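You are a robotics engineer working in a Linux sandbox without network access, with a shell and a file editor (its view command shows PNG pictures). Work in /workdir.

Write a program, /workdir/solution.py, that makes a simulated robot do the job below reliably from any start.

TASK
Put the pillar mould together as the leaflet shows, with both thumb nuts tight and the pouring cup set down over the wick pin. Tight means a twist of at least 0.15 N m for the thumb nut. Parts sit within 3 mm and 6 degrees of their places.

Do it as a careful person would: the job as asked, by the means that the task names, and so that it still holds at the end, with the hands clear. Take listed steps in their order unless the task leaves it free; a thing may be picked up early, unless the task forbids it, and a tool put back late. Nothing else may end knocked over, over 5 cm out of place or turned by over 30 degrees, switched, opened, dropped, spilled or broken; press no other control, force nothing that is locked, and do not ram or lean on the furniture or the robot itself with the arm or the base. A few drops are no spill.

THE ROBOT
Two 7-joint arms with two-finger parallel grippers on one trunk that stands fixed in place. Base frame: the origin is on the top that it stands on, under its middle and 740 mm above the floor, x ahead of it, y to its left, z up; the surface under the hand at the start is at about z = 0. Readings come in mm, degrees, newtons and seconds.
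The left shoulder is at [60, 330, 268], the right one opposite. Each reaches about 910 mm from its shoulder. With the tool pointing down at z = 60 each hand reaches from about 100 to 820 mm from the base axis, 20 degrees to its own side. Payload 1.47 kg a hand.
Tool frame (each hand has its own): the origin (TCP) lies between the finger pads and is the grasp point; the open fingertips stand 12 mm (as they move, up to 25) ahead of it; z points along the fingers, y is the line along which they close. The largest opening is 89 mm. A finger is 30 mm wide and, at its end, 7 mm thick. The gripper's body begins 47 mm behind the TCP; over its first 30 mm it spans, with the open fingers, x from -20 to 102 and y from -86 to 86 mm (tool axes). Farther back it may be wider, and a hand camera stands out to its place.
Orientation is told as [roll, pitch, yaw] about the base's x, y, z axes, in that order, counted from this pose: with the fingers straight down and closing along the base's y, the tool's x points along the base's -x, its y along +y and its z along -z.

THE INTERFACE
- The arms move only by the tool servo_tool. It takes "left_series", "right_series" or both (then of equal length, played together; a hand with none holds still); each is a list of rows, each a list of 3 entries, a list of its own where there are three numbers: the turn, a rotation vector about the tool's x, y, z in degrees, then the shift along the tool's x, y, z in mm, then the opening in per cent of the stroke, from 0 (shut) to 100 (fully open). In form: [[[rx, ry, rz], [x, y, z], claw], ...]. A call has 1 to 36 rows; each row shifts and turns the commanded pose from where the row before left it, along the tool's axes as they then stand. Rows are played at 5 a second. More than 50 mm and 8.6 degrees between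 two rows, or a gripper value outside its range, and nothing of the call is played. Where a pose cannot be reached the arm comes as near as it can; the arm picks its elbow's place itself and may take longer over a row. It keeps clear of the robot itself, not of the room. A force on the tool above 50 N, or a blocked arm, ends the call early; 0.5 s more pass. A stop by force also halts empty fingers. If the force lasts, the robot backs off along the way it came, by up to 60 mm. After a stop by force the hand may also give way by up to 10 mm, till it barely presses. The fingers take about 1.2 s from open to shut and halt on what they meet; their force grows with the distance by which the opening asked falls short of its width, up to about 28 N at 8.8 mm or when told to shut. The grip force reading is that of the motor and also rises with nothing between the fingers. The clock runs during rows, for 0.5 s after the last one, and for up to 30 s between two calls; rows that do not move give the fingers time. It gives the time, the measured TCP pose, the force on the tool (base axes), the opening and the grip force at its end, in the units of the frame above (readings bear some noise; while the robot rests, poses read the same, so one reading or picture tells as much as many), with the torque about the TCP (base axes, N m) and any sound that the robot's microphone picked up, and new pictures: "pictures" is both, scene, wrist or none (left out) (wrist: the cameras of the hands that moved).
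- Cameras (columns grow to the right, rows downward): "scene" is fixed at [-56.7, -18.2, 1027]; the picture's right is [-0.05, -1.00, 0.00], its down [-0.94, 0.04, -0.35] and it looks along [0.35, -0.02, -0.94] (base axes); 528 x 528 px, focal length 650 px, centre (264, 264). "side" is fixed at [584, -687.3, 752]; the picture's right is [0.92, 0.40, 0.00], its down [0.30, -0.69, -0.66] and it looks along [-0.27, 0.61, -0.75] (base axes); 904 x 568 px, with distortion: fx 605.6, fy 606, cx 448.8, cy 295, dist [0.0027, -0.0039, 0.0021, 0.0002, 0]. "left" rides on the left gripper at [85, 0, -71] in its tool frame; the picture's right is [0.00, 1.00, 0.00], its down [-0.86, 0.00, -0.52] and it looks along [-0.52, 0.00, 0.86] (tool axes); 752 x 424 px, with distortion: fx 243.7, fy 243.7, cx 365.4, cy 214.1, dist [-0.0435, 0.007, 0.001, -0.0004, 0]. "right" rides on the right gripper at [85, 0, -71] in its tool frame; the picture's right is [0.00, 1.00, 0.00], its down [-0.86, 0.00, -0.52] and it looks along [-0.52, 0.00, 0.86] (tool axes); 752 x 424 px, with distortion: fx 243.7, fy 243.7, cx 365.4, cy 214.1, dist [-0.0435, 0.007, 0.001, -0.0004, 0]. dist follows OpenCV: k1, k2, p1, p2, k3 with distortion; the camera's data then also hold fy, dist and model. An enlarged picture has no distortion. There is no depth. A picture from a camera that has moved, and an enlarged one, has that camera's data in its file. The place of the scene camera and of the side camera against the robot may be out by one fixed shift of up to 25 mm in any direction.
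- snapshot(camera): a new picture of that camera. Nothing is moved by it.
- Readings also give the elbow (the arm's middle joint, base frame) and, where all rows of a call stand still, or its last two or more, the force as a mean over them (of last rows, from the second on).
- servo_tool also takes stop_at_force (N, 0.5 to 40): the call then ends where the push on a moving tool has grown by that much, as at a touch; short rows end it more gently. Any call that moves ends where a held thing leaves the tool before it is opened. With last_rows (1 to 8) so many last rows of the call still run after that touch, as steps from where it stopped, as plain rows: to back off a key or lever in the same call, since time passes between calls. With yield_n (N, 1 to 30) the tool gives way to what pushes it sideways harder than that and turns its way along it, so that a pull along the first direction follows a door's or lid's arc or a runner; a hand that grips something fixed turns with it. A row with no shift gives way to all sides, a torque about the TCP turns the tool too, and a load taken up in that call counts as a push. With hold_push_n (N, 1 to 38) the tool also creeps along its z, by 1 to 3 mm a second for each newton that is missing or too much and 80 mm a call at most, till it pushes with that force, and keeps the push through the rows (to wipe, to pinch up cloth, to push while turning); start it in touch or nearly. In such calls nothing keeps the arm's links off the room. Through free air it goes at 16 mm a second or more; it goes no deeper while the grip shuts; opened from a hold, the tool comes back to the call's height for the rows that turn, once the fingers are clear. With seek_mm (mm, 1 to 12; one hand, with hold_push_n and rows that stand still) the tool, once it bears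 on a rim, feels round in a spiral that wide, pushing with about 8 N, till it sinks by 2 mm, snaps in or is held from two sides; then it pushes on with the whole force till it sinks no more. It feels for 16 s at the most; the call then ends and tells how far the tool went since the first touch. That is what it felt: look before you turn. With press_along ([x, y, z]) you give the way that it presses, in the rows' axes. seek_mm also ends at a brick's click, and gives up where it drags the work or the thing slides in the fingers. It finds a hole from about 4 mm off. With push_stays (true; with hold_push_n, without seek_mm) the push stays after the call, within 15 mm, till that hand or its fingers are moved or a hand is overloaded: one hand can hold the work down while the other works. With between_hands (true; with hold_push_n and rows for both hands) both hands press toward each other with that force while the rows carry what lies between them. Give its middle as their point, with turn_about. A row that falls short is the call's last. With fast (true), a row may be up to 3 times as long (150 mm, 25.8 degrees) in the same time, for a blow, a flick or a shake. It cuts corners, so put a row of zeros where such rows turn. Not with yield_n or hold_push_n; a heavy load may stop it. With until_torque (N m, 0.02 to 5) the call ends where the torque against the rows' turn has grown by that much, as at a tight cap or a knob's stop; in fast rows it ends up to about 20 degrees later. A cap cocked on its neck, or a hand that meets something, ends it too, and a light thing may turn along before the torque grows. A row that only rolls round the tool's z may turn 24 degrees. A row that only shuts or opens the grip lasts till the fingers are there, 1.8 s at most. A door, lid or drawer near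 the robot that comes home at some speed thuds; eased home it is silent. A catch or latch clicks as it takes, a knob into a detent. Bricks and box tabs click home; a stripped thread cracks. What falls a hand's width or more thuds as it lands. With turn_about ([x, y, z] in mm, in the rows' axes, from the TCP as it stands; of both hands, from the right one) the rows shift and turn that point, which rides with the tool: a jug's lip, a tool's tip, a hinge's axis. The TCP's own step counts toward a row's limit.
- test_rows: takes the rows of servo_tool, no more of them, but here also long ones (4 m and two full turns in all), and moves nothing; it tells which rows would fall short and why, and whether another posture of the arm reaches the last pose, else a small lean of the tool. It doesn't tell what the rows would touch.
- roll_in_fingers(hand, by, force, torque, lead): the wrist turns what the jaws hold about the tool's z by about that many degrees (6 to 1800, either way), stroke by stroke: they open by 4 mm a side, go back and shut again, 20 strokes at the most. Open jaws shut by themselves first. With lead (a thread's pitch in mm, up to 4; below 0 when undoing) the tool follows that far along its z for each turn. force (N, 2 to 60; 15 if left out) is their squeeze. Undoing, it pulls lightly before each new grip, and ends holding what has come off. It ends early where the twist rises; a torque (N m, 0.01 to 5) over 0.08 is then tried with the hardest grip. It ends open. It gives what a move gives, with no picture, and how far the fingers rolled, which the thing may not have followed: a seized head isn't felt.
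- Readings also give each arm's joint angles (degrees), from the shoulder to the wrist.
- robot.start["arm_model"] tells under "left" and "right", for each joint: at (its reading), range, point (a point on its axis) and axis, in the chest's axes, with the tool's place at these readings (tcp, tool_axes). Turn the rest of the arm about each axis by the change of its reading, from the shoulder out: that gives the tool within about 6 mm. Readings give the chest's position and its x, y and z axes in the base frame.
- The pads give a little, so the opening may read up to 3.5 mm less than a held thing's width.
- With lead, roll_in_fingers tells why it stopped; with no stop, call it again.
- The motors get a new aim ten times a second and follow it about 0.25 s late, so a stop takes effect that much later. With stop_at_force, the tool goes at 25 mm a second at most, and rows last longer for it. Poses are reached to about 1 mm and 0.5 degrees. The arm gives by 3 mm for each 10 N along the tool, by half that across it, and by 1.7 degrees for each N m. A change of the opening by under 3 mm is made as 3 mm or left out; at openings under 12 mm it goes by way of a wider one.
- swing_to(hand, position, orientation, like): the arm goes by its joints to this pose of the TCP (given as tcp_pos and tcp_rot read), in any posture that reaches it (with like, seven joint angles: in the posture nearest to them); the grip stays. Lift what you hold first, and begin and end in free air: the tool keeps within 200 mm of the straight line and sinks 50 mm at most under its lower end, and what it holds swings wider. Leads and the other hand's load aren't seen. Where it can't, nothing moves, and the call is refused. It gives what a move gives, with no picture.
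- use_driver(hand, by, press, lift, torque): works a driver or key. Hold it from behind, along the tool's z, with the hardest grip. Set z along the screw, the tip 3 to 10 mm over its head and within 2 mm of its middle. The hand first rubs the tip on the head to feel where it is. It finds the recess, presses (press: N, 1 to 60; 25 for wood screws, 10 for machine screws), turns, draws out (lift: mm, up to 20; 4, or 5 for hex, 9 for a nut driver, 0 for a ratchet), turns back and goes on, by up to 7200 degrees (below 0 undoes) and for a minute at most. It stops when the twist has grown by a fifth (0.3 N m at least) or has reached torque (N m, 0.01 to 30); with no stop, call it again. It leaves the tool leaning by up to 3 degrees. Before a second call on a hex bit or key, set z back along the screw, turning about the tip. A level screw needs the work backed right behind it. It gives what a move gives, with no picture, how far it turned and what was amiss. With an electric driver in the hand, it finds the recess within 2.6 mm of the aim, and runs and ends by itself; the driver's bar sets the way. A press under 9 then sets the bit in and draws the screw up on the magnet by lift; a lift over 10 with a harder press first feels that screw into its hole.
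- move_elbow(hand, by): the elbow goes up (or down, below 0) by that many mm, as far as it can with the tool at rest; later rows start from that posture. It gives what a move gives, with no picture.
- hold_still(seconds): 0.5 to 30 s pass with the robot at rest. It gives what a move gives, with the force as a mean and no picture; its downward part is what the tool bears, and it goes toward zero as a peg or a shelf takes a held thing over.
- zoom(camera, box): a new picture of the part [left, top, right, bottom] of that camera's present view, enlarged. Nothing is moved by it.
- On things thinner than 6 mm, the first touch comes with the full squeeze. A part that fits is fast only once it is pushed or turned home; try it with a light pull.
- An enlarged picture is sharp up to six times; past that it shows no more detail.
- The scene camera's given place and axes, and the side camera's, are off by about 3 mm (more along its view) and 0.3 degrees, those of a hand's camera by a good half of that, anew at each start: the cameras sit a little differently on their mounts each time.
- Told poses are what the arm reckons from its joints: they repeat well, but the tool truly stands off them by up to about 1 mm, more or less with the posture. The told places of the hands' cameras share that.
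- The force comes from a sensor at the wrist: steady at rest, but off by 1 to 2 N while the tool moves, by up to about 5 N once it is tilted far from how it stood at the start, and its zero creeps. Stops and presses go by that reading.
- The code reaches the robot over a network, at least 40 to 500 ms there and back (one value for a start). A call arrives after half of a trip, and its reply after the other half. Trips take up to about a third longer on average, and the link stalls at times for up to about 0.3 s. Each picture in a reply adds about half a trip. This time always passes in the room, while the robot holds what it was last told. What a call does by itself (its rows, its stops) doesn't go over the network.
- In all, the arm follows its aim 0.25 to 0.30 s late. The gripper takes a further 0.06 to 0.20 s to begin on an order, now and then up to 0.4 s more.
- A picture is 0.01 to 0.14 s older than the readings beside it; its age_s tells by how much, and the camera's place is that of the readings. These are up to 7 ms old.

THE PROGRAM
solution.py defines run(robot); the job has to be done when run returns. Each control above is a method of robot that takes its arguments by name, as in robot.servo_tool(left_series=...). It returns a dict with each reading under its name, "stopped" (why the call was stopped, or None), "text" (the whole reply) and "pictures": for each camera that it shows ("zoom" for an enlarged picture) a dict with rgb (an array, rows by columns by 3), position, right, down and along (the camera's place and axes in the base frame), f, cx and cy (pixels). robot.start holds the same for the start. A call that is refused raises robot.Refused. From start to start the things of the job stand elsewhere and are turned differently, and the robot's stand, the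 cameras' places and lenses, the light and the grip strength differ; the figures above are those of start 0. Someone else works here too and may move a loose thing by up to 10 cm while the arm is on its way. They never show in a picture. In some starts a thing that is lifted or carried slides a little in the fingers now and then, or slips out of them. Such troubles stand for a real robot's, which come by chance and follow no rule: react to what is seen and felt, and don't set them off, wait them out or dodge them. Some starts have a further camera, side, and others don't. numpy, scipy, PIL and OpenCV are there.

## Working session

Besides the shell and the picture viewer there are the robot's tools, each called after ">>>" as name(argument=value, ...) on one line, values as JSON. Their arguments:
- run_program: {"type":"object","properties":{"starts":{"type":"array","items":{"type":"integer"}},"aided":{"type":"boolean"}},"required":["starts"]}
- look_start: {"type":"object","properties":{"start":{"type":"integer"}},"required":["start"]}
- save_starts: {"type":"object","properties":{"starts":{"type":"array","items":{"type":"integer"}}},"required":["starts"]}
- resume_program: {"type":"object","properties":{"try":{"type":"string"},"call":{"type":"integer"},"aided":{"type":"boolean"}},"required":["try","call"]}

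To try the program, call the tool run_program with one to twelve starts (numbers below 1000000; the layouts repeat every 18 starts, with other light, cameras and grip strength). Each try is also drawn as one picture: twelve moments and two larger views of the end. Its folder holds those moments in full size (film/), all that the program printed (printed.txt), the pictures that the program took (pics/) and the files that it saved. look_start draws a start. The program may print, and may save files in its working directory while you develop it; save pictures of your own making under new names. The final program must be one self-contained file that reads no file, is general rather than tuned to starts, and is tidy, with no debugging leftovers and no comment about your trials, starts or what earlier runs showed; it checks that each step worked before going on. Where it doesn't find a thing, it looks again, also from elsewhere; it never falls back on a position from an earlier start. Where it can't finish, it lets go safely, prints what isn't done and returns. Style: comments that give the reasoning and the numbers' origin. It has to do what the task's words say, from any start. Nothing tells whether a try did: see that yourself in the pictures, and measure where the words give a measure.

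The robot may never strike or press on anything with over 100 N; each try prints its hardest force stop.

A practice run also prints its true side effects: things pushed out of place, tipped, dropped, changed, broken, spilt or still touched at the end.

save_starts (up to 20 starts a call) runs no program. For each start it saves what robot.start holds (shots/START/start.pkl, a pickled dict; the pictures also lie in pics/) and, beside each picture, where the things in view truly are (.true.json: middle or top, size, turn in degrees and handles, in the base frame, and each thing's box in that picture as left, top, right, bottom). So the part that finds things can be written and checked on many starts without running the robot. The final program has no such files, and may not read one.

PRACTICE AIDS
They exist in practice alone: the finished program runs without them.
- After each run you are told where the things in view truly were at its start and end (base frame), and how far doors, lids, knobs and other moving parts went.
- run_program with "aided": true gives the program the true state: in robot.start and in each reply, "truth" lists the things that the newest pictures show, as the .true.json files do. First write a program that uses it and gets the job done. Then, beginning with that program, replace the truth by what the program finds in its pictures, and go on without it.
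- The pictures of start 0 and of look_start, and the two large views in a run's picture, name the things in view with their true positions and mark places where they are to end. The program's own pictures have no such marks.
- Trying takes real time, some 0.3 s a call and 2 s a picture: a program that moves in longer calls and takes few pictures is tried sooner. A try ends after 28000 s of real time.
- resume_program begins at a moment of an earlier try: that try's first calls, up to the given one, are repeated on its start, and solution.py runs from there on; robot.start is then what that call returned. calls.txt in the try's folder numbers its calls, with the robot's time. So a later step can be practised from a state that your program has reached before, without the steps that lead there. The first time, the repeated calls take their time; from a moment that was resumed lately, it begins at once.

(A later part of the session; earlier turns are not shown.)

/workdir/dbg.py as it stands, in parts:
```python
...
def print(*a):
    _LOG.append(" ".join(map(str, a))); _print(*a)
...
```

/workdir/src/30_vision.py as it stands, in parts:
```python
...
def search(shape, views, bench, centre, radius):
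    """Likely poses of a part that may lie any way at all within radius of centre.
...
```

```bash
cd /workdir && python3 - <<'PY'
import glob,re
n={}
for f in sorted(glob.glob('runs/0[2-3]*_start*/log.txt')):
    for l in open(f):
        m=re.search(r'sight_load<\S+ (.*?) \(.*moved \((.*?)\) \((.*?)\)',l)
        if m:
            d=[float(x) for x in m[2].split(',')]; r=[float(x) for x in m[3].split(',')]
            n[m[1]]=n.get(m[1],0)+1
            if max(map(abs,d))>1.8 or max(map(abs,r))>4 and m[1] not in('thumb nut','pouring cup','wick pin'):
                print(f.split('/')[1],m[1],d,r)
print(n)
PY
```

```text
021_start24 mould half [0.1, -0.0, 6.6] [0.0, 0.4, -0.0]
021_start24 mould half [-1.2, -0.0, 2.0] [0.1, 0.9, -0.0]
021_start24 mould half [-0.1, -0.0, 3.2] [0.1, -0.7, 0.1]
021_start26 mould half [0.9, 0.0, 3.4] [0.0, -0.7, -0.1]
021_start26 mould half [-0.0, 0.0, 2.5] [-0.0, 0.1, -0.0]
021_start26 clamp collar [-0.4, -0.1, 1.2] [-0.1, 8.7, -0.3]
021_start29 clamp collar [-0.4, -0.0, 0.8] [-0.0, 4.1, -0.0]
023_start26 mould half [-0.5, -0.0, 2.3] [-0.1, 1.4, -0.0]
023_start27 mould half [0.4, -0.0, 2.1] [-0.0, 0.3, -0.1]
023_start30 mould half [-0.2, -0.0, 5.1] [-0.0, 0.4, 0.0]
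023_start30 top plate [-0.1, 0.0, 1.9] [-0.1, 0.6, 0.2]
023_start30 top plate [0.4, -0.0, 3.8] [0.0, 0.1, 0.1]
024_start102 top plate [0.3, 0.0, -5.1] [0.0, 0.3, 0.2]
024_start102 top plate [0.2, 0.1, 4.8] [0.0, 0.3, 0.2]
024_start102 top plate [0.3, 0.0, -10.1] [0.0, 0.3, 0.2]
024_start102 top plate [-0.4, 1.2, 4.1] [-0.0, -5.9, -1.0]
024_start102 top plate [0.6, -2.7, -5.8] [0.3, -1.4, -0.1]
024_start102 top plate [-3.3, -0.0, 2.8] [-0.0, 3.9, -0.2]
024_start102 top plate [0.3, 0.0, -0.1] [0.0, -9.7, 0.2]
024_start102 top plate [1.2, 0.0, -5.1] [0.0, -9.7, 0.2]
024_start102 top plate [-1.5, -0.1, 3.7] [0.1, -8.4, 0.2]
024_start102 top plate [2.1, 0.0, -10.0] [0.0, -9.7, 0.2]
024_start102 top plate [-0.1, 1.1, 2.2] [0.3, -3.5, 0.7]
024_start102 top plate [1.9, -0.8, -6.7] [0.1, 3.7, 0.3]
024_start102 top plate [0.2, -1.0, -2.4] [0.1, 3.2, -0.4]
024_start102 top plate [0.3, 0.0, -0.1] [0.0, 10.3, 0.2]
024_start102 top plate [-0.6, 0.0, -5.1] [0.0, 10.3, 0.2]
024_start102 top plate [-1.1, -0.9, -6.6] [-0.0, 7.4, -0.6]
024_start102 top plate [1.4, 1.3, 4.1] [0.1, 4.3, -1.1]
024_start102 top plate [-1.6, -1.8, -5.4] [0.1, 0.8, -0.4]
024_start102 top plate [-1.1, -0.7, -4.4] [0.1, 1.8, 0.2]
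024_start102 top plate [-2.7, 0.7, -2.8] [-0.1, -6.6, -0.1]
024_start102 top plate [-2.9, 0.1, 2.0] [0.2, -7.9, 0.2]
024_start102 top plate [2.4, 0.1, -0.0] [0.2, -1.1, 0.3]
024_start102 top plate [0.5, 0.1, -1.9] [-0.1, 4.2, 0.2]
024_start102 top plate [-1.8, 0.2, -1.0] [-0.1, 4.1, 0.0]
024_start102 top plate [0.8, -0.1, 2.8] [-0.1, 4.5, 0.4]
024_start102 top plate [-0.2, -0.3, -4.4] [0.2, 5.0, -0.3]
024_start102 top plate [3.0, 0.1, -2.0] [0.0, 7.5, 0.2]
024_start102 top plate [0.0, 0.0, -5.0] [0.1, 0.0, 0.0]
024_start102 top plate [0.0, -0.0, 5.0] [0.1, 0.0, 0.0]
024_start102 top plate [0.1, 0.0, -10.0] [0.1, 0.0, 0.0]
024_start102 top plate [-1.1, -0.3, 9.0] [-0.2, 0.0, -0.1]
024_start102 top plate [-0.3, -3.0, -4.3] [0.4, 1.0, 0.4]
024_start102 top plate [0.0, -0.0, 0.0] [0.1, -10.0, -0.0]
024_start102 top plate [0.9, 0.0, -4.9] [0.1, -10.0, -0.0]
024_start102 top plate [-1.7, -0.2, 3.9] [0.1, -8.7, 0.1]
024_start102 top plate [1.8, 0.0, -9.8] [0.1, -10.0, 0.0]
024_start102 top plate [-1.0, -0.0, 3.8] [0.2, -4.7, -0.0]
024_start102 top plate [1.4, -0.9, -5.8] [0.2, 3.3, 0.3]
024_start102 top plate [0.0, -0.0, 0.0] [0.1, 10.0, 0.0]
024_start102 top plate [-0.8, 0.0, -4.9] [0.1, 10.0, 0.0]
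024_start102 top plate [0.9, -0.0, 4.9] [0.1, 10.0, 0.0]
024_start102 top plate [-0.8, -0.3, -10.2] [-0.2, 9.9, -0.3]
024_start102 top plate [1.5, 1.2, 3.9] [0.2, 4.0, -1.3]
024_start102 top plate [-0.7, -1.6, -2.8] [0.1, -2.2, -0.3]
024_start102 top plate [2.3, -1.9, -2.9] [0.1, -1.6, 0.7]
024_start102 top plate [-4.1, 0.8, -2.0] [-0.0, -7.8, 0.1]
024_start102 top plate [0.2, -0.4, -2.8] [0.3, -1.7, 0.8]
024_start102 top plate [0.3, -0.5, -2.1] [0.0, -2.2, -0.1]
024_start102 top plate [2.8, -0.1, -0.4] [0.2, -1.0, 0.5]
024_start102 top plate [0.0, -0.1, -0.6] [0.1, 21.2, 0.1]
024_start102 top plate [-2.4, 0.0, -4.3] [0.1, 18.4, 0.1]
024_start102 top plate [2.2, -0.1, 0.9] [-0.1, 7.1, 0.2]
024_start102 top plate [3.1, 0.1, -3.8] [-0.0, 5.6, -0.1]
024_start103 mould half [-0.4, -0.2, 6.8] [-0.1, 0.8, 0.0]
024_start108 mould half [0.5, -0.0, 3.9] [0.1, 0.2, -0.1]
028_start32 mould half [0.1, -0.1, 3.0] [0.1, -0.8, -0.1]
029_start35 mould half [-0.7, 0.0, 3.7] [0.1, 0.6, -0.0]
033_start40 mould half [0.3, 0.0, 5.7] [-0.0, -0.7, 0.1]
033_start40 clamp collar [-0.2, -0.0, 0.9] [-0.0, 7.2, -0.1]
033_start51 mould half [1.9, -0.0, -1.1] [-0.4, -0.1, -0.0]
034_start113 top plate [0.5, -0.1, -5.5] [0.0, 0.4, 0.1]
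034_start113 top plate [0.5, -0.1, 4.5] [0.0, 0.5, 0.1]
034_start113 top plate [0.4, -0.1, -10.5] [0.1, 0.4, 0.1]
034_start113 top plate [-0.7, 0.8, 3.8] [-0.1, -3.8, -0.9]
034_start113 top plate [0.2, -1.3, -3.5] [0.1, -2.7, 0.1]
034_start113 top plate [-3.8, 0.1, 3.2] [-0.1, 6.2, -0.2]
034_start113 top plate [-0.3, -0.0, -0.2] [0.2, -9.4, 0.1]
034_start113 top plate [1.3, -0.1, -5.4] [0.1, -9.5, 0.1]
034_start113 top plate [-1.3, -0.2, 3.5] [0.1, -8.4, 0.1]
034_start113 top plate [2.2, -0.1, -10.4] [0.1, -9.6, 0.1]
034_start113 top plate [-3.6, -0.0, 2.3] [-0.1, -2.1, -0.1]
034_start113 top plate [1.9, -0.0, -7.6] [-0.1, 2.5, -0.0]
034_start113 top plate [0.5, -0.1, -0.5] [0.0, 10.5, 0.1]
034_start113 top plate [-0.4, -0.1, -5.4] [0.0, 10.4, 0.1]
034_start113 top plate [1.7, 1.1, -1.7] [0.2, 4.3, -1.1]
034_start113 top plate [-0.3, -0.3, -11.3] [-0.2, 10.6, -0.1]
034_start113 top plate [1.8, 1.2, 3.4] [0.2, 4.4, -1.1]
034_start113 top plate [-1.6, -1.6, -3.4] [0.1, -1.1, -0.1]
034_start113 top plate [3.1, -0.2, -1.7] [0.0, -2.6, 0.0]
034_start113 top plate [-4.6, -0.1, 0.8] [0.1, -16.9, 0.2]
034_start113 top plate [-2.7, -0.1, 1.7] [0.1, -8.3, 0.0]
034_start113 top plate [-2.0, -0.9, -0.1] [0.2, -5.2, 0.7]
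034_start113 top plate [-0.6, -0.6, 2.4] [0.3, 2.2, 0.2]
034_start113 top plate [0.2, 0.8, -2.4] [0.1, 5.4, -0.7]
034_start113 top plate [0.7, 0.7, 2.5] [0.2, 5.4, -0.7]
034_start113 top plate [3.1, 0.3, 0.3] [0.1, 10.6, -0.2]
034_start113 top plate [-0.0, -0.5, -2.5] [0.0, 0.2, 0.0]
034_start113 top plate [-2.3, 1.1, -0.1] [0.0, 0.3, 0.1]
034_start113 top plate [0.0, 0.0, -5.0] [-0.0, 0.0, -0.0]
034_start113 top plate [0.1, 0.0, 5.0] [-0.0, 0.0, -0.0]
034_start113 top plate [1.1, -0.2, -11.0] [-0.1, 0.3, -0.1]
034_start113 top plate [-0.6, -0.1, 8.9] [0.0, 1.3, 0.0]
034_start113 top plate [0.0, -2.6, -6.0] [0.3, -0.6, -0.0]
034_start113 top plate [0.0, 0.0, -0.0] [-0.0, -10.0, -0.0]
034_start113 top plate [0.9, 0.0, -4.9] [-0.0, -10.0, -0.0]
034_start113 top plate [-1.7, -0.1, 3.9] [0.0, -8.6, 0.0]
034_start113 top plate [1.7, -0.0, -9.8] [-0.0, -10.0, -0.0]
034_start113 top plate [-4.4, 0.0, 3.3] [-0.1, -2.7, 0.1]
034_start113 top plate [1.7, -0.5, -5.7] [0.0, 4.1, 0.1]
034_start113 top plate [0.0, 0.0, 0.0] [-0.0, 10.0, -0.0]
034_start113 top plate [-0.9, 0.0, -4.9] [-0.0, 10.0, -0.0]
034_start113 top plate [0.9, 0.0, 4.9] [-0.0, 10.0, -0.0]
034_start113 top plate [-0.7, -0.3, -10.5] [-0.3, 10.0, -0.3]
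034_start113 top plate [1.2, 1.1, 4.1] [0.0, 4.0, -1.1]
034_start113 top plate [5.1, -0.5, -3.9] [-0.0, -4.2, -0.3]
034_start113 top plate [4.0, -1.9, -3.8] [0.1, -1.8, 0.6]
034_start113 top plate [-1.7, 0.7, 2.6] [0.1, -3.3, 0.2]
034_start113 top plate [-1.2, -0.2, -0.3] [0.0, -5.2, 0.3]
034_start113 top plate [-1.2, 0.2, -1.6] [-0.0, -5.3, -0.0]
034_start113 top plate [-0.4, -0.9, 2.1] [0.3, 1.8, 0.1]
034_start113 top plate [-0.3, -0.1, -0.3] [0.1, 20.5, 0.1]
034_start113 top plate [-2.7, 0.1, -2.2] [0.1, 9.6, -0.1]
034_start113 top plate [2.0, -0.1, 0.9] [0.2, 7.1, -0.4]
034_start113 top plate [3.0, 0.3, -3.9] [0.1, 5.3, -0.3]
034_start113 top plate [-1.2, 1.2, 2.2] [-0.1, -2.9, 0.1]
034_start115 top plate [-0.6, -0.0, 2.5] [-0.0, 0.3, -0.1]
034_start115 top plate [0.1, -0.0, 4.3] [0.0, -0.2, -0.0]
034_start118 thumb nut [-3.2, 0.1, -1.1] [-0.1, 0.8, 0.0]
034_start119 mould half [0.6, -0.1, 4.6] [0.1, 0.2, -0.1]
034_start121 clamp collar [2.1, 0.1, -0.6] [0.1, 0.2, -0.3]
035_start138 top plate [0.3, -0.1, -5.0] [-0.1, 0.1, -0.0]
035_start138 top plate [0.3, -0.0, 5.0] [-0.1, 0.1, -0.0]
035_start138 top plate [0.3, -0.1, -10.0] [-0.1, 0.1, -0.0]
035_start138 top plate [-0.5, 1.4, 4.3] [0.2, -6.4, -1.4]
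035_start138 top plate [-1.4, -0.5, -0.2] [0.1, -4.6, -0.1]
035_start138 top plate [-2.9, -0.1, 2.0] [0.0, 3.6, -0.2]
035_start138 top plate [0.3, -0.0, 0.0] [-0.1, -9.9, -0.0]
035_start138 top plate [1.1, -0.1, -4.9] [-0.1, -9.9, -0.0]
035_start138 top plate [-1.5, -0.0, 4.2] [-0.0, -8.8, 0.1]
035_start138 top plate [2.0, -0.1, -9.8] [-0.1, -9.9, -0.0]
036_start45 clamp collar [-0.3, -0.0, 0.6] [-0.0, 4.5, -0.1]
036_start46 top plate [0.7, -0.0, -4.8] [0.1, 0.1, 0.1]
036_start46 top plate [0.7, -0.1, 5.2] [0.1, 0.1, 0.1]
036_start46 top plate [0.7, -0.0, -9.8] [0.1, 0.1, 0.1]
036_start46 top plate [0.1, 1.3, 4.4] [0.1, -6.1, -1.2]
036_start46 top plate [-2.0, -0.5, 1.6] [0.1, 2.6, -0.3]
036_start46 top plate [0.7, -0.0, 0.2] [0.1, -9.9, 0.1]
036_start46 top plate [1.6, -0.0, -4.7] [0.1, -9.9, 0.1]
036_start46 top plate [-2.1, -0.1, 5.0] [0.1, -8.9, 0.2]
036_start46 top plate [2.5, -0.0, -9.6] [0.1, -9.9, 0.1]
036_start46 top plate [-4.4, 0.0, 3.8] [0.1, -2.8, 0.0]
036_start46 top plate [1.2, -0.1, -5.8] [0.1, 3.2, 0.2]
036_start46 top plate [0.7, -0.1, 0.2] [0.1, 10.1, 0.1]
036_start46 top plate [1.0, 0.3, -6.6] [-0.1, 5.0, -1.0]
036_start46 top plate [1.5, 0.7, 1.9] [-0.0, 6.5, -0.7]
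036_start46 top plate [0.0, -0.4, -9.6] [-0.2, 8.0, -0.2]
036_start46 top plate [1.3, -0.1, 4.7] [-0.0, 2.9, 0.1]
036_start46 top plate [1.6, 0.3, -0.7] [-0.1, -5.9, 0.4]
036_start46 top plate [-5.2, 0.0, -0.2] [-0.0, -7.4, 0.1]
036_start46 top plate [-1.3, 0.0, -0.1] [0.2, -7.2, 0.1]
036_start46 top plate [0.9, 0.2, -2.7] [-0.0, -2.4, 0.0]
036_start46 top plate [-2.8, 0.1, -0.7] [-0.1, -6.1, 0.1]
036_start46 top plate [-0.5, -0.6, -0.8] [-0.1, 5.7, 0.4]
036_start46 top plate [-0.4, -0.4, -2.5] [-0.1, 1.9, 0.1]
036_start46 top plate [1.5, -0.5, 2.6] [-0.0, 6.7, 0.4]
036_start46 top plate [-2.8, -0.0, -3.3] [0.0, 5.8, -0.1]
036_start46 top plate [3.8, 0.1, -3.7] [0.1, 5.3, -0.1]
036_start46 top plate [2.7, -0.2, 1.2] [-0.0, -3.2, 0.1]
037_start45 clamp collar [0.1, 0.0, -5.1] [-0.0, 0.0, -0.0]
037_start45 clamp collar [0.1, 0.0, 4.9] [-0.0, 0.0, -0.0]
037_start45 clamp collar [0.1, 0.0, -10.0] [-0.0, -0.0, -0.0]
037_start45 clamp collar [-0.3, 0.2, 9.6] [0.2, 0.4, 0.1]
037_start45 clamp collar [0.4, -0.8, -2.0] [0.5, 1.5, -0.0]
037_start45 clamp collar [0.1, 0.0, -0.1] [-0.0, -10.0, -0.0]
037_start45 clamp collar [1.0, 0.0, -5.0] [0.0, -10.0, -0.0]
037_start45 clamp collar [-1.2, 0.2, 4.5] [0.2, -9.6, 0.1]
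037_start45 clamp collar [0.3, 0.0, -3.2] [0.0, 3.9, 0.2]
037_start45 clamp collar [-2.0, 0.2, 9.4] [0.2, -9.5, 0.1]
037_start45 clamp collar [0.2, -0.9, -2.8] [0.3, -7.8, 0.0]
037_start45 clamp collar [-1.5, 0.9, 2.5] [-0.2, -3.6, -0.3]
037_start45 clamp collar [0.1, 0.0, -0.1] [-0.0, 10.0, -0.0]
037_start45 top plate [-0.1, -0.0, 2.4] [-0.0, 0.2, 0.1]
{'wick pin': 143, 'mould half': 268, 'clamp collar': 139, 'top plate': 299, 'thumb nut': 210, 'pouring cup': 140}
```

```bash
cd /workdir && ./L 46_43 | grep -n -E "DROP|Setback|NOTED.*collar|review<confirm clamp" | cut -c1-170 | sed -n 1,60p; ls runs/046_start43/film
```

```text
12:   NOTED glimpse<find_coloured clamp collar (297.34,-289.78,20.26) yaw -89.92 tilt 0.40 truth [([298.0, -290.0, 21.0], -90.0, 0)]
112:   fit40 review<confirm clamp collar (297.27,-290.09,21.37) yaw -90.17 tilt 0.33 share 0.97 moved (-0.1,-0.3,1.1) (-0.1,0.3,-0.2)
115:   fit41 review<confirm clamp collar (297.36,-290.17,21.41) yaw -90.15 tilt 0.12 share 0.92 moved (0.1,-0.1,0.0) (-0.1,0.1,0.0)
123:DROP clamp collar at [ 328. -200.  196.]
126:Setback while trying to fit the clamp collar: the clamp collar has slipped out of the fingers.
140:   NOTED glimpse<find_coloured clamp collar (323.98,-196.66,31.18) yaw -86.53 tilt 10.13 truth [([324.0, -197.0, 31.0], -86.0, 10)]
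145:   fit53 review<confirm clamp collar (324.77,-193.12,30.24) yaw -91.04 tilt 0.21 share 0.54 moved (0.8,3.5,-0.9) (0.2,0.0,-4.5)
146:   fit54 review<confirm clamp collar (324.16,-196.95,31.30) yaw -86.54 tilt 9.97 share 0.98 moved (0.2,-0.3,0.1) (-0.1,-0.5,-0.1)
149:   fit55 review<confirm clamp collar (325.11,-197.05,29.28) yaw -89.45 tilt 0.30 share 0.48 moved (1.0,-0.1,-2.0) (0.2,-0.2,-2.8)
150:   fit56 review<confirm clamp collar (324.42,-196.95,30.72) yaw -86.57 tilt 9.76 share 0.89 moved (0.3,0.0,-0.6) (-0.2,-0.4,-0.1)
158:DROP clamp collar at [ 331. -148.  219.]
161:Setback while trying to fit the clamp collar: the clamp collar has slipped out of the fingers.
176:   NOTED glimpse<find_coloured clamp collar (309.44,-154.15,27.08) yaw 121.14 tilt 30.03 truth [([310.0, -154.0, 27.0], -59.0, 30)]
203:   NOTED examine<doubt clamp collar (309.63,-154.13,26.94) yaw 121.14 tilt 30.06 truth [([310.0, -154.0, 27.0], -59.0, 30)]
238:   NOTED examine<doubt clamp collar (290.19,-147.37,13.32) yaw 109.50 tilt 0.18 truth [([290.0, -148.0, 13.0], -70.0, 0)]
240:   fit120 review<confirm clamp collar (290.18,-147.41,13.35) yaw 109.51 tilt 0.08 share 0.78 moved (-0.0,-0.0,0.0) (0.0,0.1,0.0)
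241:   fit121 review<confirm clamp collar (290.17,-147.41,13.35) yaw 109.51 tilt 0.10 share 0.79 moved (-0.0,-0.0,0.0) (-0.1,-0.1,0.0)
242:   fit122 review<confirm clamp collar (289.25,-147.90,13.19) yaw 109.30 tilt 0.02 share 0.95 moved (-0.9,-0.5,-0.2) (-0.0,-0.1,-0.2)
246:   fit123 review<confirm clamp collar (290.11,-147.44,13.18) yaw 109.51 tilt 0.39 share 0.76 moved (-0.1,-0.0,-0.2) (-0.1,0.4,0.0)
247:   fit124 review<confirm clamp collar (290.09,-147.45,13.15) yaw 109.51 tilt 0.55 share 0.77 moved (-0.1,-0.0,-0.2) (-0.1,0.5,0.0)
248:   fit125 review<confirm clamp collar (289.21,-147.89,13.50) yaw 109.25 tilt 0.30 share 0.78 moved (-0.9,-0.4,0.3) (-0.0,-0.7,-0.3)
261:   fit126 review<confirm clamp collar (462.61,153.91,13.40) yaw 134.84 tilt 0.06 share 0.95 moved (-0.3,-1.2,0.4) (-0.0,0.1,-0.2)
264:   fit127 review<confirm clamp collar (462.71,153.96,13.63) yaw 134.86 tilt 0.09 share 0.92 moved (0.1,0.1,0.2) (0.1,-0.1,0.0)
272:DROP clamp collar at [431.  43. 204.]
275:Setback while trying to fit the clamp collar: the clamp collar has slipped out of the fingers.
290:   NOTED glimpse<find_coloured clamp collar (410.14,69.12,26.46) yaw 145.21 tilt 27.52 truth [([411.0, 69.0, 26.0], -35.0, 28)]
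296:   fit142 review<confirm clamp collar (410.24,68.61,26.05) yaw 145.23 tilt 27.43 share 0.97 moved (0.1,-0.5,-0.4) (-0.0,0.1,0.0)
300:   fit143 review<confirm clamp collar (410.39,68.98,26.19) yaw 145.26 tilt 28.91 share 0.78 moved (0.2,0.4,0.1) (1.0,-1.1,0.0)
323:   NOTED examine<doubt clamp collar (410.17,68.86,25.95) yaw 145.20 tilt 27.39 truth [([411.0, 69.0, 26.0], -35.0, 28)]
325:   fit166 review<confirm clamp collar (410.15,68.83,25.92) yaw 145.22 tilt 27.46 share 0.94 moved (-0.0,-0.0,-0.0) (0.0,-0.1,0.0)
326:   fit167 review<confirm clamp collar (410.14,68.80,26.00) yaw 145.24 tilt 27.43 share 0.98 moved (-0.0,-0.0,0.1) (0.0,0.1,0.0)
330:   fit168 review<confirm clamp collar (410.13,68.87,25.98) yaw 145.22 tilt 27.51 share 0.92 moved (-0.0,0.0,0.1) (0.0,-0.0,-0.0)
331:   fit169 review<confirm clamp collar (410.09,68.86,26.07) yaw 145.23 tilt 27.68 share 0.93 moved (-0.0,-0.0,0.1) (0.2,-0.1,0.0)
335:Setback while trying to fit the clamp collar: the fingers touched something beside the clamp collar.
352:   NOTED recognise<survey clamp collar (410.07,68.86,26.23) yaw 145.20 tilt 27.59 truth [([411.0, 69.0, 26.0], -35.0, 28)]
358:   fit185 review<confirm clamp collar (410.24,68.92,26.28) yaw 145.21 tilt 27.70 share 0.91 moved (0.2,0.1,0.1) (0.1,-0.0,0.0)
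359:   fit186 review<confirm clamp collar (410.85,68.88,25.84) yaw 145.35 tilt 27.56 share 0.94 moved (0.6,-0.0,-0.4) (-0.2,-0.0,0.1)
363:   fit187 review<confirm clamp collar (410.30,68.92,26.43) yaw 145.26 tilt 27.74 share 0.81 moved (0.1,-0.0,0.1) (-0.0,-0.1,0.1)
364:   fit188 review<confirm clamp collar (411.20,69.12,26.14) yaw 145.34 tilt 28.12 share 0.77 moved (0.9,0.2,-0.3) (0.5,0.1,0.1)
368:Setback while trying to fit the clamp collar: the fingers touched something beside the clamp collar.
385:   NOTED recognise<survey clamp collar (410.10,68.83,26.26) yaw 145.20 tilt 27.59 truth [([411.0, 69.0, 26.0], -35.0, 28)]
391:   fit204 review<confirm clamp collar (410.21,68.78,25.84) yaw 145.21 tilt 27.45 share 0.94 moved (0.1,-0.0,-0.4) (-0.1,0.1,0.0)
392:   fit205 review<confirm clamp collar (410.27,68.77,25.75) yaw 145.21 tilt 27.35 share 0.98 moved (0.1,-0.0,-0.1) (-0.1,0.0,-0.0)
396:   fit206 review<confirm clamp collar (410.18,68.81,25.74) yaw 145.21 tilt 27.46 share 0.93 moved (-0.0,0.0,-0.1) (-0.0,-0.1,-0.0)
397:   fit207 review<confirm clamp collar (410.24,68.80,25.60) yaw 145.19 tilt 27.42 share 0.94 moved (0.1,-0.0,-0.1) (-0.0,0.0,-0.0)
401:Setback while trying to fit the clamp collar: the fingers touched something beside the clamp collar.
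418:   NOTED recognise<survey clamp collar (410.16,68.80,26.19) yaw 145.20 tilt 27.53 truth [([411.0, 69.0, 26.0], -35.0, 28)]
424:   fit223 review<confirm clamp collar (410.28,68.91,26.38) yaw 145.27 tilt 27.70 share 0.90 moved (0.1,0.1,0.2) (0.0,-0.3,0.1)
425:   fit224 review<confirm clamp collar (410.78,68.89,25.88) yaw 145.43 tilt 27.70 share 0.95 moved (0.5,-0.0,-0.5) (0.1,0.1,0.2)
429:   fit225 review<confirm clamp collar (410.30,68.93,26.45) yaw 145.28 tilt 27.78 share 0.85 moved (0.0,0.0,0.1) (0.1,-0.1,0.0)
430:   fit226 review<confirm clamp collar (410.82,68.92,25.83) yaw 145.43 tilt 27.75 share 0.83 moved (0.5,-0.0,-0.6) (0.1,0.2,0.2)
434:Setback while trying to fit the clamp collar: the fingers touched something beside the clamp collar.
451:   NOTED recognise<survey clamp collar (410.05,68.87,26.20) yaw 145.20 tilt 27.57 truth [([411.0, 69.0, 26.0], -35.0, 28)]
457:   fit242 review<confirm clamp collar (410.16,68.84,25.93) yaw 145.21 tilt 27.53 share 0.77 moved (0.1,-0.0,-0.3) (-0.0,0.1,0.0)
458:   fit243 review<confirm clamp collar (411.04,69.19,25.75) yaw 145.40 tilt 27.56 share 0.97 moved (0.9,0.4,-0.2) (0.1,0.0,0.2)
462:   fit244 review<confirm clamp collar (410.23,68.86,26.14) yaw 145.18 tilt 27.63 share 0.74 moved (0.1,0.0,0.2) (0.2,0.1,-0.0)
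463:   fit245 review<confirm clamp collar (411.19,69.00,25.53) yaw 145.37 tilt 27.49 share 0.88 moved (1.0,0.1,-0.6) (0.0,0.3,0.2)
469:Setback while trying to fit the clamp collar: the fingers did not close on the clamp collar.
489:   NOTED glimpse<find_coloured clamp collar (412.96,72.60,26.58) yaw -34.63 tilt 27.49 truth [([414.0, 73.0, 26.0], -34.0, 28)]
495:   fit264 review<confirm clamp collar (413.29,72.77,25.97) yaw -34.59 tilt 27.54 share 0.96 moved (0.3,0.2,-0.6) (0.0,-0.0,0.0)
00_0s.png
01_42s.png
02_79s.png
03_117s.png
04_163s.png
05_227s.png
06_312s.png
07_451s.png
08_623s.png
09_731s.png
10_856s.png
11_977s.png
```

```bash
cd /workdir && ./L 46_43 | sed -n '326,335p;358,368p;457,470p' | grep -v fit | cut -c1-150; cat src/50_bench.py
```

```text
#386 test_rows every row is in reach
#387 t578 set_opening<pick L (411.2,82.0,196.1) (-28.3,13.1,138.1) F(0.2,-0.2,0.6) Tz0.04 w15.6
#388 t584 feel<pick L (403.0,77.6,80.8) (-28.3,13.1,138.1) F(0.3,-0.2,1.0) Tz0.05 w15.6 stop=4
#391 t586 move<pick L (402.9,77.6,80.9) (-28.3,13.1,138.1) F(0.3,-0.1,0.8) Tz0.05 w15.6
#392 t587 feel<pick L (402.8,77.6,75.0) (-28.3,13.1,138.1) F(0.2,-0.3,0.9) Tz0.06 w15.6 stop=4
#393 t589 feel<pick L (409.7,80.7,63.3) (-28.3,13.1,138.2) F(0.9,0.5,2.1) Tz0.04 w15.2 stop=4 TOUCH
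#422 test_rows every row is in reach
#423 t617 set_opening<pick R (412.1,81.3,196.0) (28.4,-13.2,-41.7) F(1.1,-0.9,0.2) Tz0.09 w15.6
#424 t622 feel<pick R (402.9,76.9,81.8) (28.4,-13.2,-41.7) F(1.1,-0.6,0.2) Tz0.07 w15.6 stop=4
#427 t625 move<pick R (402.9,76.8,81.8) (28.4,-13.2,-41.7) F(1.0,-0.7,0.1) Tz0.08 w15.6
#428 t626 feel<pick R (403.1,76.6,75.8) (28.4,-13.2,-41.7) F(1.0,-0.5,0.3) Tz0.07 w15.6 stop=4
#429 t628 feel<pick R (408.6,79.8,64.1) (28.4,-13.2,-41.7) F(0.7,-0.7,0.8) Tz0.05 w15.6 stop=4 TOUCH
#531 test_rows every row is in reach
#532 t740 set_opening<pick R (416.3,78.2,192.6) (-27.5,-0.3,145.1) F(0.9,-0.3,0.0) Tz0.05 w15.6
#533 t745 feel<pick R (411.4,70.8,78.3) (-27.5,-0.3,145.1) F(0.5,-0.5,0.1) Tz0.05 w15.6 stop=4
#536 t748 move<pick R (411.4,70.4,78.6) (-27.5,-0.3,145.1) F(0.7,-0.6,0.1) Tz0.06 w15.6
#537 t749 feel<pick R (411.3,70.6,77.5) (-27.5,-0.3,145.1) F(0.9,-0.5,0.0) Tz0.07 w15.6 stop=4
#538 t750 feel<pick R (415.8,77.1,61.5) (-27.5,-0.3,145.1) F(1.0,-0.5,0.4) Tz0.06 w15.6 stop=4 TOUCH
#539 t751 set_opening<pick R (416.1,77.2,62.3) (-27.5,-0.2,145.1) F(0.4,-0.8,1.9) Tz0.05 w0.0
#540 t752 set_opening<pick R (416.2,77.6,61.6) (-27.6,-0.2,145.1) F(1.1,0.2,1.2) Tz0.06 w15.6
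#541 t754 move<rise R (415.6,76.7,193.0) (-27.5,-0.2,145.0) F(0.7,-0.6,-0.2) Tz0.06 w16.0
# ----------------------------------------------------------------------------------------
# Grasps
# ----------------------------------------------------------------------------------------

MOST_LEAN = 65.0  # of the fingers, from straight down, when they take or leave a part
PLAY = 10.0       # how much wider than a part the fingers open: the studs leave no more room


class Grasp:
    """A way to hold a shape. pose is the tool's in the part's frame; tip is where the shut
    fingers end. Of two grasps that both work, the one with less cost is taken."""

    def __init__(self, tip, closing, approach, width, cost=0.0):
        self.pose = from_axes(tip - tip_reach(width) * approach,
                              np.cross(closing, approach), closing, approach)
        self.tip, self.width, self.cost = tip, width, cost


class Load:
    """A part that the tool has just shut on. pose is the part's in the tool's frame."""

    def __init__(self, part, grasp, tool, width):
        self.shape, self.grasp, self.width, self.origin = part.shape, grasp, width, part.pose
        # The pads centre and square the part; along their faces it stays as it was met.
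        error = inverse(part.pose @ grasp.pose) @ tool
        self.pose = inverse(grasp.pose @ shift(place(error) * (1, 0, 1))
                            @ turn(Y, rotation_vector(error)[1]))

    def at(self, tool):
        return Part(self.shape, tool @ self.pose)

    def squash(self):
        """The halves are rubber: in the grip they narrow to the fingers' opening."""
        narrowing = np.diag([1, self.width / self.grasp.width if self.shape is HALF else 1, 1, 1])
        return self.grasp.pose @ narrowing @ inverse(self.grasp.pose)


def grasps_from_above(shape):
    """The grasps with which an upright part can be put into the mould."""
    if shape is HALF:
        # By the narrow end, set back so that the 30 mm pads miss the other half.
        return [Grasp((0, 17, 58), s * X, -Z, 50) for s in (1, -1)]
    if shape is COLLAR:
        # Off its middle, since the palm comes down as far as the wick pin's top.
        return [Grasp((x, 0, z), s * Y, -Z, 56, cost) for x in (31, -31) for s in (1, -1)
                for z, cost in ((-4, 0), (1, 2), (3.5, 7))]
    if shape is PLATE:
        return [Grasp((0, 0, z), s * Y, -Z, 46, cost) for s in (1, -1)
                for z, cost in ((1, 0), (3.5, 5))]
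    height, width = {NUT: (2.5, 25.4), CUP: (16, 46), PIN: (PIN_LENGTH - 34, 4)}[shape]
    return [Grasp((0, 0, height), spin[:3, 1], -Z, width) for spin in around(30)]


def holds(part):
    """Where the pads may close on a part: the point, the closing direction, the width and
    how far the fingertips may go past the point, the firmest hold first."""
    shape = part.shape
    if shape is HALF:
        return [(*hold, (16, 9, 4, -1)) for hold in [((0, 11, 62), X, 50), ((0, 11, 20), X, 56),
                                                     ((17, 11, 60), Y, 22), ((-17, 11, 60), Y, 22)]]
    if not shape.is_round:  # by its long sides, or by its faces if it stands on edge
        side = shape.high[1]
        walls = [((0, y, 4), Y, 5.4, (3, 0.5)) for y in (25.3, -25.3) if shape is COLLAR]
        return walls + [hold for x in (0, 30, -30, 55, -55) for hold in [
            ((x, 0, 4), Y, 2 * side, (3, 0.5)),
            ((x, side - 8, 4), Z, 8, (8,)), ((x, 8 - side, 4), Z, 8, (8,))]]
    level = unit(np.cross(part.pose[2, :3], Z)) if 5 < part.tilt < 175 else X
    if shape is PIN:
        return [((0, 0, z), level, 4, (15, 6, 0)) for z in (107, 120, 90, 70, 35)]
    height, width, depths = {NUT: (9.5, 25.4, (7, 4, 1.5)), CUP: (22, 46, (14, 8, 3))}[shape]
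    return [((0, 0, height), spin[:3, :3] @ level, width, depths) for spin in around(15)[:12]] + [
        (shape.middle, Z, shape.high[2], depths)]


def grasps_from_any_side(part):
    """Grasps for standing a part up or fetching it out of a tight place."""
    grasps = []
    for point, closing, width, depths in holds(part):
        slant = abs(part.pose[2, :3] @ closing)
        for angle, s in itertools.product(range(0, 360, 15), (1, -1)):
            approach = turn(closing, angle)[:3, :3] @ (X if abs(closing[2]) > 0.5 else Z)
            lean = angle_between(part.pose[:3, :3] @ approach, -Z)
            tips = [point + depth * approach for depth in depths]
            if part.shape in (NUT, CUP):
                # With their corners the pads get down to a low rim, and in beside a wall.
                tips += [tips[-1] + way * np.cross(closing, approach) for way in (11.5, -11.5)]
            grasps += [Grasp(tip, s * closing, approach, width,
                             cost=min(rank, len(depths)) + slant + (lean / 40) ** 2)
                       for rank, tip in enumerate(tips) if lean < MOST_LEAN]
    skin = part.shape.skin[::3]
    return [grasp for grasp in grasps if gripper_gap(grasp.pose, grasp.width + 2, skin) > 0]


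def pushes(part, ahead, floor):
    """Ways for shut fingers to stand just behind a part, above floor, so as to push it ahead.

    Those come first that meet it low down and in the middle, where it turns and tips least.
    """
    skin, aside, to_part = part.skin, np.cross(Z, ahead), inverse(part.pose)
    skin = skin[np.argsort(skin @ ahead)]
    cells = np.round((skin - part.middle) @ np.c_[ahead / 40, aside / 10, Z / 12])
    hindmost = skin[np.unique(cells.astype(int), axis=0, return_index=True)[1]]
    spots = sorted(hindmost, key=lambda spot: abs((spot - part.middle) @ aside) + spot[2] / 2)
    for spot, lean, (yaw, half_depth) in itertools.product(
            spots, (0 * Z, 25 * aside, -25 * aside, 25 * ahead, -25 * ahead),
            ((0, 15), (180, 15), (90, 10), (270, 10))):
        tool = (shift(spot - (half_depth + 5) * ahead) @ turn(lean)
                @ pointing_down(tip_reach(0) * Z, heading(ahead) + yaw))
        tool = shift(0, 0, max(spot[2] - 6, floor + 1.2) - lowest_point(tool)) @ tool
        if (gripper_gap(shift(ahead * 10 + 2 * Z) @ tool, 0, skin) == 0
                and all(gripper_gap(shift(0, 0, z) @ tool, 0, skin) > 2.5 for z in (0, 20, 50))):
            tool = to_part @ tool
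            yield Grasp(apply(tool, tip_reach(0) * Z), tool[:3, 1], tool[:3, 2], 0.0)


# ----------------------------------------------------------------------------------------
# What stands on the bench, and how the arms keep clear of it
# ----------------------------------------------------------------------------------------

TRAVEL_HEIGHT = 168.0  # the wick pin ends at 140, and a swing sags a little
LEAFLET_FOOT = 183.0   # it leans back from at least this far behind the base's middle,
LEAFLET_SLOPE = 0.555  # by so much for each mm of its height
BEST_REACH = (380, 0)  # where both hands get at a part from all sides
SHOVE = 55.0           # makes room for a finger, and for the palm beside the mould


def box_corners(boxes):
    return np.array([corner for box in boxes for corner in itertools.product(*box.T)])


def lowest_point(tool, width=0.0):
    return apply(tool, box_corners(gripper_boxes(width)))[:, 2].min()


def headroom(tool, held):
    """How far the hand and the part that it holds, if any, are above the travelling height."""
    return min(lowest_point(tool), held.corners[:, 2].min() if held else math.inf) - TRAVEL_HEIGHT


def raised(tool, held=None):
    """The pose above tool in which hand and part pass over everything on the board."""
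    return shift(0, 0, max(0, -headroom(tool, held))) @ tool


def gripper_gap(tool, width, cloud):
    """The distance from the gripper to the nearest of the points, up to 25 mm."""
    boxes = gripper_boxes(width)
    local = apply(inverse(tool), cloud)
    local = local[np.all((local > boxes[:, 0].min(0) - 25) & (local < boxes[:, 1].max(0) + 25), 1)]
    outside = np.maximum(boxes[:, 0] - local[:, None], local[:, None] - boxes[:, 1]).clip(0)
    return math.sqrt(np.square(outside).sum(2).min(initial=25 ** 2))


def post(xy, radius, low, high):
    return np.vstack([ring(radius, z)[::4, :3] + (*xy, 0) for z in np.arange(low, high, 10)])


class Bench:
    """The mould base with what stands around it, the loose parts and the fitted ones.

    The base's frame has x along the board and y away from the robot. site is that frame as
    it was at first, with the base in the middle of the board and the leaflet behind it.
    """

    def __init__(self, hands):
        self.base = self.site = None
        self.props = []   # the pin's stand and the bars under the flat parts
        self.loose = []
        self.fitted = {}  # step: its seat, in the base's frame
        # The robot refuses to bring a gripper nearer than 85 mm to the axis of its own
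        # column, or to that of the other column and the shoulder on it.
        self.columns = {hand: np.vstack([post(hand.arm.shoulder[:2], 85, 0, 200),
                                         post(hand.other.arm.shoulder[:2], 87, 0, 340)])
                        for hand in hands}
        # The scene camera's pole stands on the origin, with a foot and a bracket.
        self.pole = np.vstack([post((0, 0), 55, 0, 60), post((40, 0), 35, 55, 110),
                               post((-10, 0), 35, 60, 700)])

    def set_base(self, base):
        self.base = Part(BASE, base.pose @ turn(Z, 0 if base.pose[0, 1] > 0 else 180))
        if self.site is None:
            self.site = self.base.pose

    def local(self, points):
        """How far points lie from the site: along the board, and across it."""
        offsets = np.asarray(points)[..., :2] - self.site[:2, 3]
        return offsets @ self.site[:2, 0], offsets @ self.site[:2, 1]

    def beyond_rim(self, points):
        """How far points lie outside the board, which is 800 by 320."""
        along, across = self.local(points)
        return np.maximum(abs(along) - 400, abs(across - 10) - 160)

    def on_rim(self, xy):
        """Whether xy lies on the board's rim, or on the strip between it and the leaflet."""
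        along, across = self.local(xy)
        return abs(self.beyond_rim(xy)) < 5 or across > 170 and abs(along) < 280

    def support(self, points):
        """The height of the top under points."""
        return BOARD_TOP * (self.beyond_rim(points) < 0)

    def bedded(self, part):
        """The pose of a part. A lying pin's height is less sure in pictures than the top's."""
        support = self.support(part.middle)
        if part.shape is PIN and abs(part.tilt - 90) < 3 and part.middle[2] < support + 5.5:
            return resting(PIN, levelled(part).pose, part.middle, support).pose
        return part.pose

    def before_walls(self, points):
        """How far points lie from the walls and the shelf, as pictures of the room place them."""
        if self.site is None:
            return np.full(len(points), math.inf)
        along, across = self.local(points)
        return np.minimum(650 - abs(along), 390 - across)

    def may_hold_a_part(self, xy):
        """Leaves out the leaflet, the walls and the floor, which bear the parts' colours too."""
        along, across = self.local(xy)
        return xy[0] > 20 and abs(along) < 600 and across < (200 if abs(along) < 230 else 350)

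    def before_leaflet(self, points):
        """How far points lie in front of the leaflet."""
        along, across = self.local(points)
        return np.maximum(abs(along) - 225, LEAFLET_FOOT + LEAFLET_SLOPE * points[..., 2] - across)

    def buries(self, points, without=None):
        """Which points lie under the top, behind the leaflet or inside a known part."""
        buried = (self.before_leaflet(points) < -15) | (points[..., 2] < self.support(points) - 3)
        for part in self.parts(without):
            near = np.all(abs(points - part.middle) < part.shape.radius, axis=-1)
            buried[near] |= part.shape.contains(apply(inverse(part.pose), points[near]))
        return buried

    def bears(self, part):
        """Whether the part rests on something, neither afloat nor sunk into the top."""
        others = np.vstack([other.skin[::2] for other in self.parts(without=part)])
        lowest = min(part.skin, key=lambda point: point[2])
        return lowest[2] > self.support(lowest) - 5 and (
            lowest[2] < BOARD_TOP + 5 or cKDTree(others).query(part.skin)[0].min() < 5)

    def on_mould(self, part):
        return (abs(apply(inverse(self.base.pose), part.skin)[:, :2]) < BASE.high[:2]).all(1).any()

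    def in_mould(self, step):
        return Part(step.shape, self.base.pose @ self.fitted[step])

    def parts(self, without=None):
        """Everything on the bench but one part or one step's part."""
        if self.base is None:
            return []
        fitted = [self.in_mould(step) for step in self.fitted if step is not without]
        return [part for part in (self.base, *self.props, *self.loose, *fitted)
                if part is not without]

    def leaflet(self):
        """Points on the leaflet, which is 420 wide and may stand 40 to either side."""
        return apply(self.site, [(x, LEAFLET_FOOT + LEAFLET_SLOPE * z, z - BOARD_TOP)
                                 for x in range(-250, 251, 10) for z in np.linspace(0, 265, 25)])

    def cloud(self, without=None):
        """Points on everything that a gripper must not meet."""
        if self.base is None:
            return self.pole
        return np.vstack([self.pole, self.leaflet(),
                          *(part.skin[::2] for part in self.parts(without))])

    def floor_gap(self, tool, width):
        corners = apply(tool, box_corners(gripper_boxes(width)))
        return (corners[:, 2] - self.support(corners)).min()

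    def free_spots(self, part):
        """Places on the board with room around them to set the part down, the roomiest first."""
        grid = itertools.product(range(-345, 346, 30), range(-100, 121, 20), [0])
        spots = apply(self.site, list(grid))[:, :2]
        room = cKDTree(self.cloud(without=part)[:, :2]).query(spots)[0]
        merit = (np.minimum(room, part.shape.radius + 70)
                 - 0.1 * np.linalg.norm(spots - BEST_REACH, axis=1))
        chosen = []
        for index in np.argsort(-merit):
            if room[index] > 45 and all(math.dist(spots[index], spot) > 90 for spot in chosen):
                chosen.append(spots[index])
        return chosen[:6]


class Planner:
    """Judges poses and postures against the bench as it is now."""

    def __init__(self, bench, without=None):
        self.bench, self.cloud = bench, bench.cloud(without)
        self.tree = cKDTree(self.cloud)
        self.known = {}

    def links_clear(self, hand, joints, other_joints):
        spheres = hand.arm.spheres(joints)[2:]
        others = hand.other.arm.spheres(other_joints)
        gaps = np.linalg.norm(spheres[:, None, :3] - others[:, :3], axis=2) - others[:, 3]
        centres, radii = spheres[:, :3], spheres[:, 3]
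        room = np.minimum.reduce([gaps.min(1), self.tree.query(centres)[0],
                                  centres[:, 2] - BOARD_TOP, self.bench.before_walls(centres)])
        return np.all(room > radii)

    def way_down(self, hand, top, tool, other_joints):
        """A posture at top from which the arm can come straight to tool, and the one there."""
        corners = apply(tool, box_corners(gripper_boxes(STROKE)))
        # The cameras do not show what is behind the robot, so no gripper goes there.
        if (corners[:, 0].min() < -20 or self.bench.before_walls(corners).min() < 15
                or any(gripper_gap(pose, STROKE, self.bench.columns[hand]) == 0
                       for pose in straight(top, tool, 50, 90) + [top])):
            return None, None
        for joints in hand.arm.postures(top):
            low = hand.arm.follow(joints, tool)
            if low is not None and all(self.links_clear(hand, q, other_joints)
                                       for q in (joints, low)):
                return joints, low
        return None, None

    def swing_clear(self, hand, start, end):
        """Whether hand and load stay in free air while the joints go evenly from start to end."""
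        for joints in np.linspace(start, end, 12)[1:]:
            tool = hand.arm.forward(joints)[0]
            if not (abs(hand.arm.spheres(joints)[3, 1]) < Arm.ELBOW_SPREAD + 10
                    and headroom(tool, hand.load and hand.load.at(tool)) > -22
                    and gripper_gap(tool, hand.width, self.cloud) > 5
                    and self.links_clear(hand, joints, hand.other.joints)):
                return False
        return True

    def room(self, tool, width):
        """The least gap around the gripper while it shuts on that width."""
        openings = (width, width + PLAY)
        if min(self.bench.floor_gap(tool, opening) for opening in openings) < 0.3:
            return 0.0
        return min(gripper_gap(tool, opening, self.cloud) for opening in openings)

    def has_room(self, part):
        """Whether a part that is set down there lies on the board and well clear of things."""
        skin = part.skin[::25]
        return (self.bench.beyond_rim(skin).max() < 0
                and self.tree.query(skin, distance_upper_bound=15)[0].min() > 15)

    def cost(self, hand, part, grasp):
        """How awkward it is to take or leave the part where it is, with that grasp.

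        A gap of 12 mm round the fingers, a joint 25 degrees from its end, and 200 mm off the
        arm's easiest reach each count 1. A gap within the arm's 1 mm of error rules it out.
        """
        tool = part.pose @ grasp.pose
        key = (hand.name, grasp.width, *np.round(tool[:3].ravel(), 2))
            self.known[key] = math.inf
            gap = self.room(tool, grasp.width)
            if gap > 1.2 and not hand.shuns(tool):
                top, low = self.way_down(hand, raised(tool, part), tool, hand.other.parked)
                if top is not None:
                    slack = min(hand.arm.slack(top), hand.arm.slack(low))
                    radius = np.linalg.norm((place(tool) - hand.arm.shoulder)[:2])
                    self.known[key] = 12 / gap + 25 / slack + ((radius - 400) / 200) ** 2

    def fitting(self, hands, part, seats):
        """The best (cost, hand, grasp, seat) that takes the part straight to one of the seats."""
        best = (math.inf, None, None, None)
        if part.tilt < 25:
            grasps = grasps_from_above(part.shape)
        else:  # the pin cannot stand by itself; the hand goes level to set it in
            grasps = grasps_from_any_side(part) if part.shape is PIN else []
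        for hand, grasp in itertools.product(hands, grasps):
            taking = grasp.cost + self.cost(hand, part, grasp)
            for seat in seats if taking < best[0] else []:
                seated = Part(part.shape, self.bench.base.pose @ seat)
                cost = taking + self.cost(hand, seated, grasp)
                if cost < best[0]:
                    best = (cost, hand, grasp, seat)
        return best

    def staging(self, hands, part):
        """A (hand, grasp, part as it is let go) that brings it to a free spot, or None.

        It is set upright if that can be done, else on its side, else on its head, so that
        a hand can go on from there. Failing all that, it is set down as it hangs.
        """
        spots, grasps = self.bench.free_spots(part), grasps_from_any_side(part)
        if part.shape in (COLLAR, PLATE):
            aims = [(0,)]
        elif part.shape is PIN:
            aims = [(90, -90)]
        else:
            aims = [(0,), (90, -90), (180,)][:1 + (part.tilt > 25) + (part.tilt > 135)]
        for tilts in [*aims, None]:
            best = (math.inf, None)
            for (awkwardness, grasp, rest), hand in itertools.product(
                    turnings(part.shape, grasps, tilts), hands):
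                if awkwardness + 3 > best[0]:  # taking and leaving cost 3 at the very least
                    break
                taking = awkwardness + self.cost(hand, part, grasp)
                if taking + 1.5 > best[0] or taking == math.inf:
                    continue
                onward = onward_grasps(settled(rest))
                for spot, spin in itertools.product(spots, around(45)):
                    goal = rest.moved(shift(spot, 0) @ spin)
                    if not self.has_room(goal):
                        continue
                    cost = taking + self.cost(hand, goal, grasp)
                    if cost < best[0] and (tilts is None or any(
                            self.cost(other, settled(goal), way) < 8
                            for way in onward for other in hands)):
                        best = (cost, (hand, grasp, goal))
            if best[1]:
                return best[1]
        return None

    def shoving(self, hands, part):
        """A (hand, push, way) that slides the part out into the open, or None."""
        bench, skin = self.bench, part.skin

        def caught(way):
            return bench.buries(skin + way, without=part).sum()

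        def merit(way):
            return (np.minimum(self.tree.query(skin[::10] + way)[0], 70).mean()
                    - 0.1 * math.dist((part.middle + way)[:2], BEST_REACH))

        ways = [SHOVE * (bench.site @ spin)[:3, 0] for spin in around(15)]
        for way in sorted(ways, key=merit, reverse=True):
            if (bench.may_hold_a_part(part.middle + 2 * way)
                    and max(map(caught, np.linspace(0 * way, way, 25))) < caught(0 * way) + 3):
                path = [part.moved(shift(share * way)) for share in (0, 1, 0.5, 0.25, 0.75)]
                for push, hand in itertools.product(
                        pushes(part, unit(way), bench.support(part.middle)), hands):
                    if all(self.cost(hand, stop, push) < 12 for stop in path):
                        return hand, push, way
        return None


def turnings(shape, grasps, tilts):
    """Ways to set a part down with the grasps, the easiest first.

    It is turned about the line between the pads to one of the tilts, or for None so that the
    fingers point down. Each way is (awkwardness, grasp, the part let go over the origin).
    """
    ways = []
    for grasp in grasps:
        if tilts is None:
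            attitudes = [FINGERS_DOWN @ inverse(grasp.pose)]
        elif abs(grasp.pose[2, 1]) > 0.5 and not shape.is_round:
            # Held by its faces, it is let go at a slant, from which it falls flat.
            attitudes = [turn(grasp.pose[:3, 0], slant) for slant in (32, -32, 42, -42)]
        else:
            attitudes = [turn(grasp.pose[:3, 1], tilt) for tilt in tilts]
        for attitude in attitudes:
            lean = angle_between((attitude @ grasp.pose)[:3, 2], -Z)
            if lean < MOST_LEAN:
                rest = resting(shape, attitude, (0, 0), BOARD_TOP)
                # A fingertip may meet the board first; the part then drops the last bit.
                drop = max(0, BOARD_TOP + 0.5 - min(lowest_point(rest.pose @ grasp.pose, opening)
                                                    for opening in grasp.width + np.r_[0, PLAY]))
                if drop < 3.5:
                    ways.append((grasp.cost + (lean / 40) ** 2 + drop / 2, grasp,
                                 rest.moved(shift(0, 0, drop))))
    return sorted(ways, key=lambda way: way[0])


def settled(part):
    """How a part that is let go on the board comes to lie."""
    return resting(part.shape, levelled(part).pose, part.middle, BOARD_TOP)


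def onward_grasps(part):
    """A few grasps that would bring a part on the board nearer to being fitted."""
    if part.tilt < 25:
        grasps = grasps_from_above(part.shape)
    else:
        tilts = (90, -90) if part.tilt > 135 or part.shape is PIN else (0,)
        grasps = [way[1] for way in turnings(part.shape, grasps_from_any_side(part), tilts)]
    return [grasp for grasp in grasps
            if lowest_point(part.pose @ grasp.pose, grasp.width) > BOARD_TOP + 0.3][:4]
```

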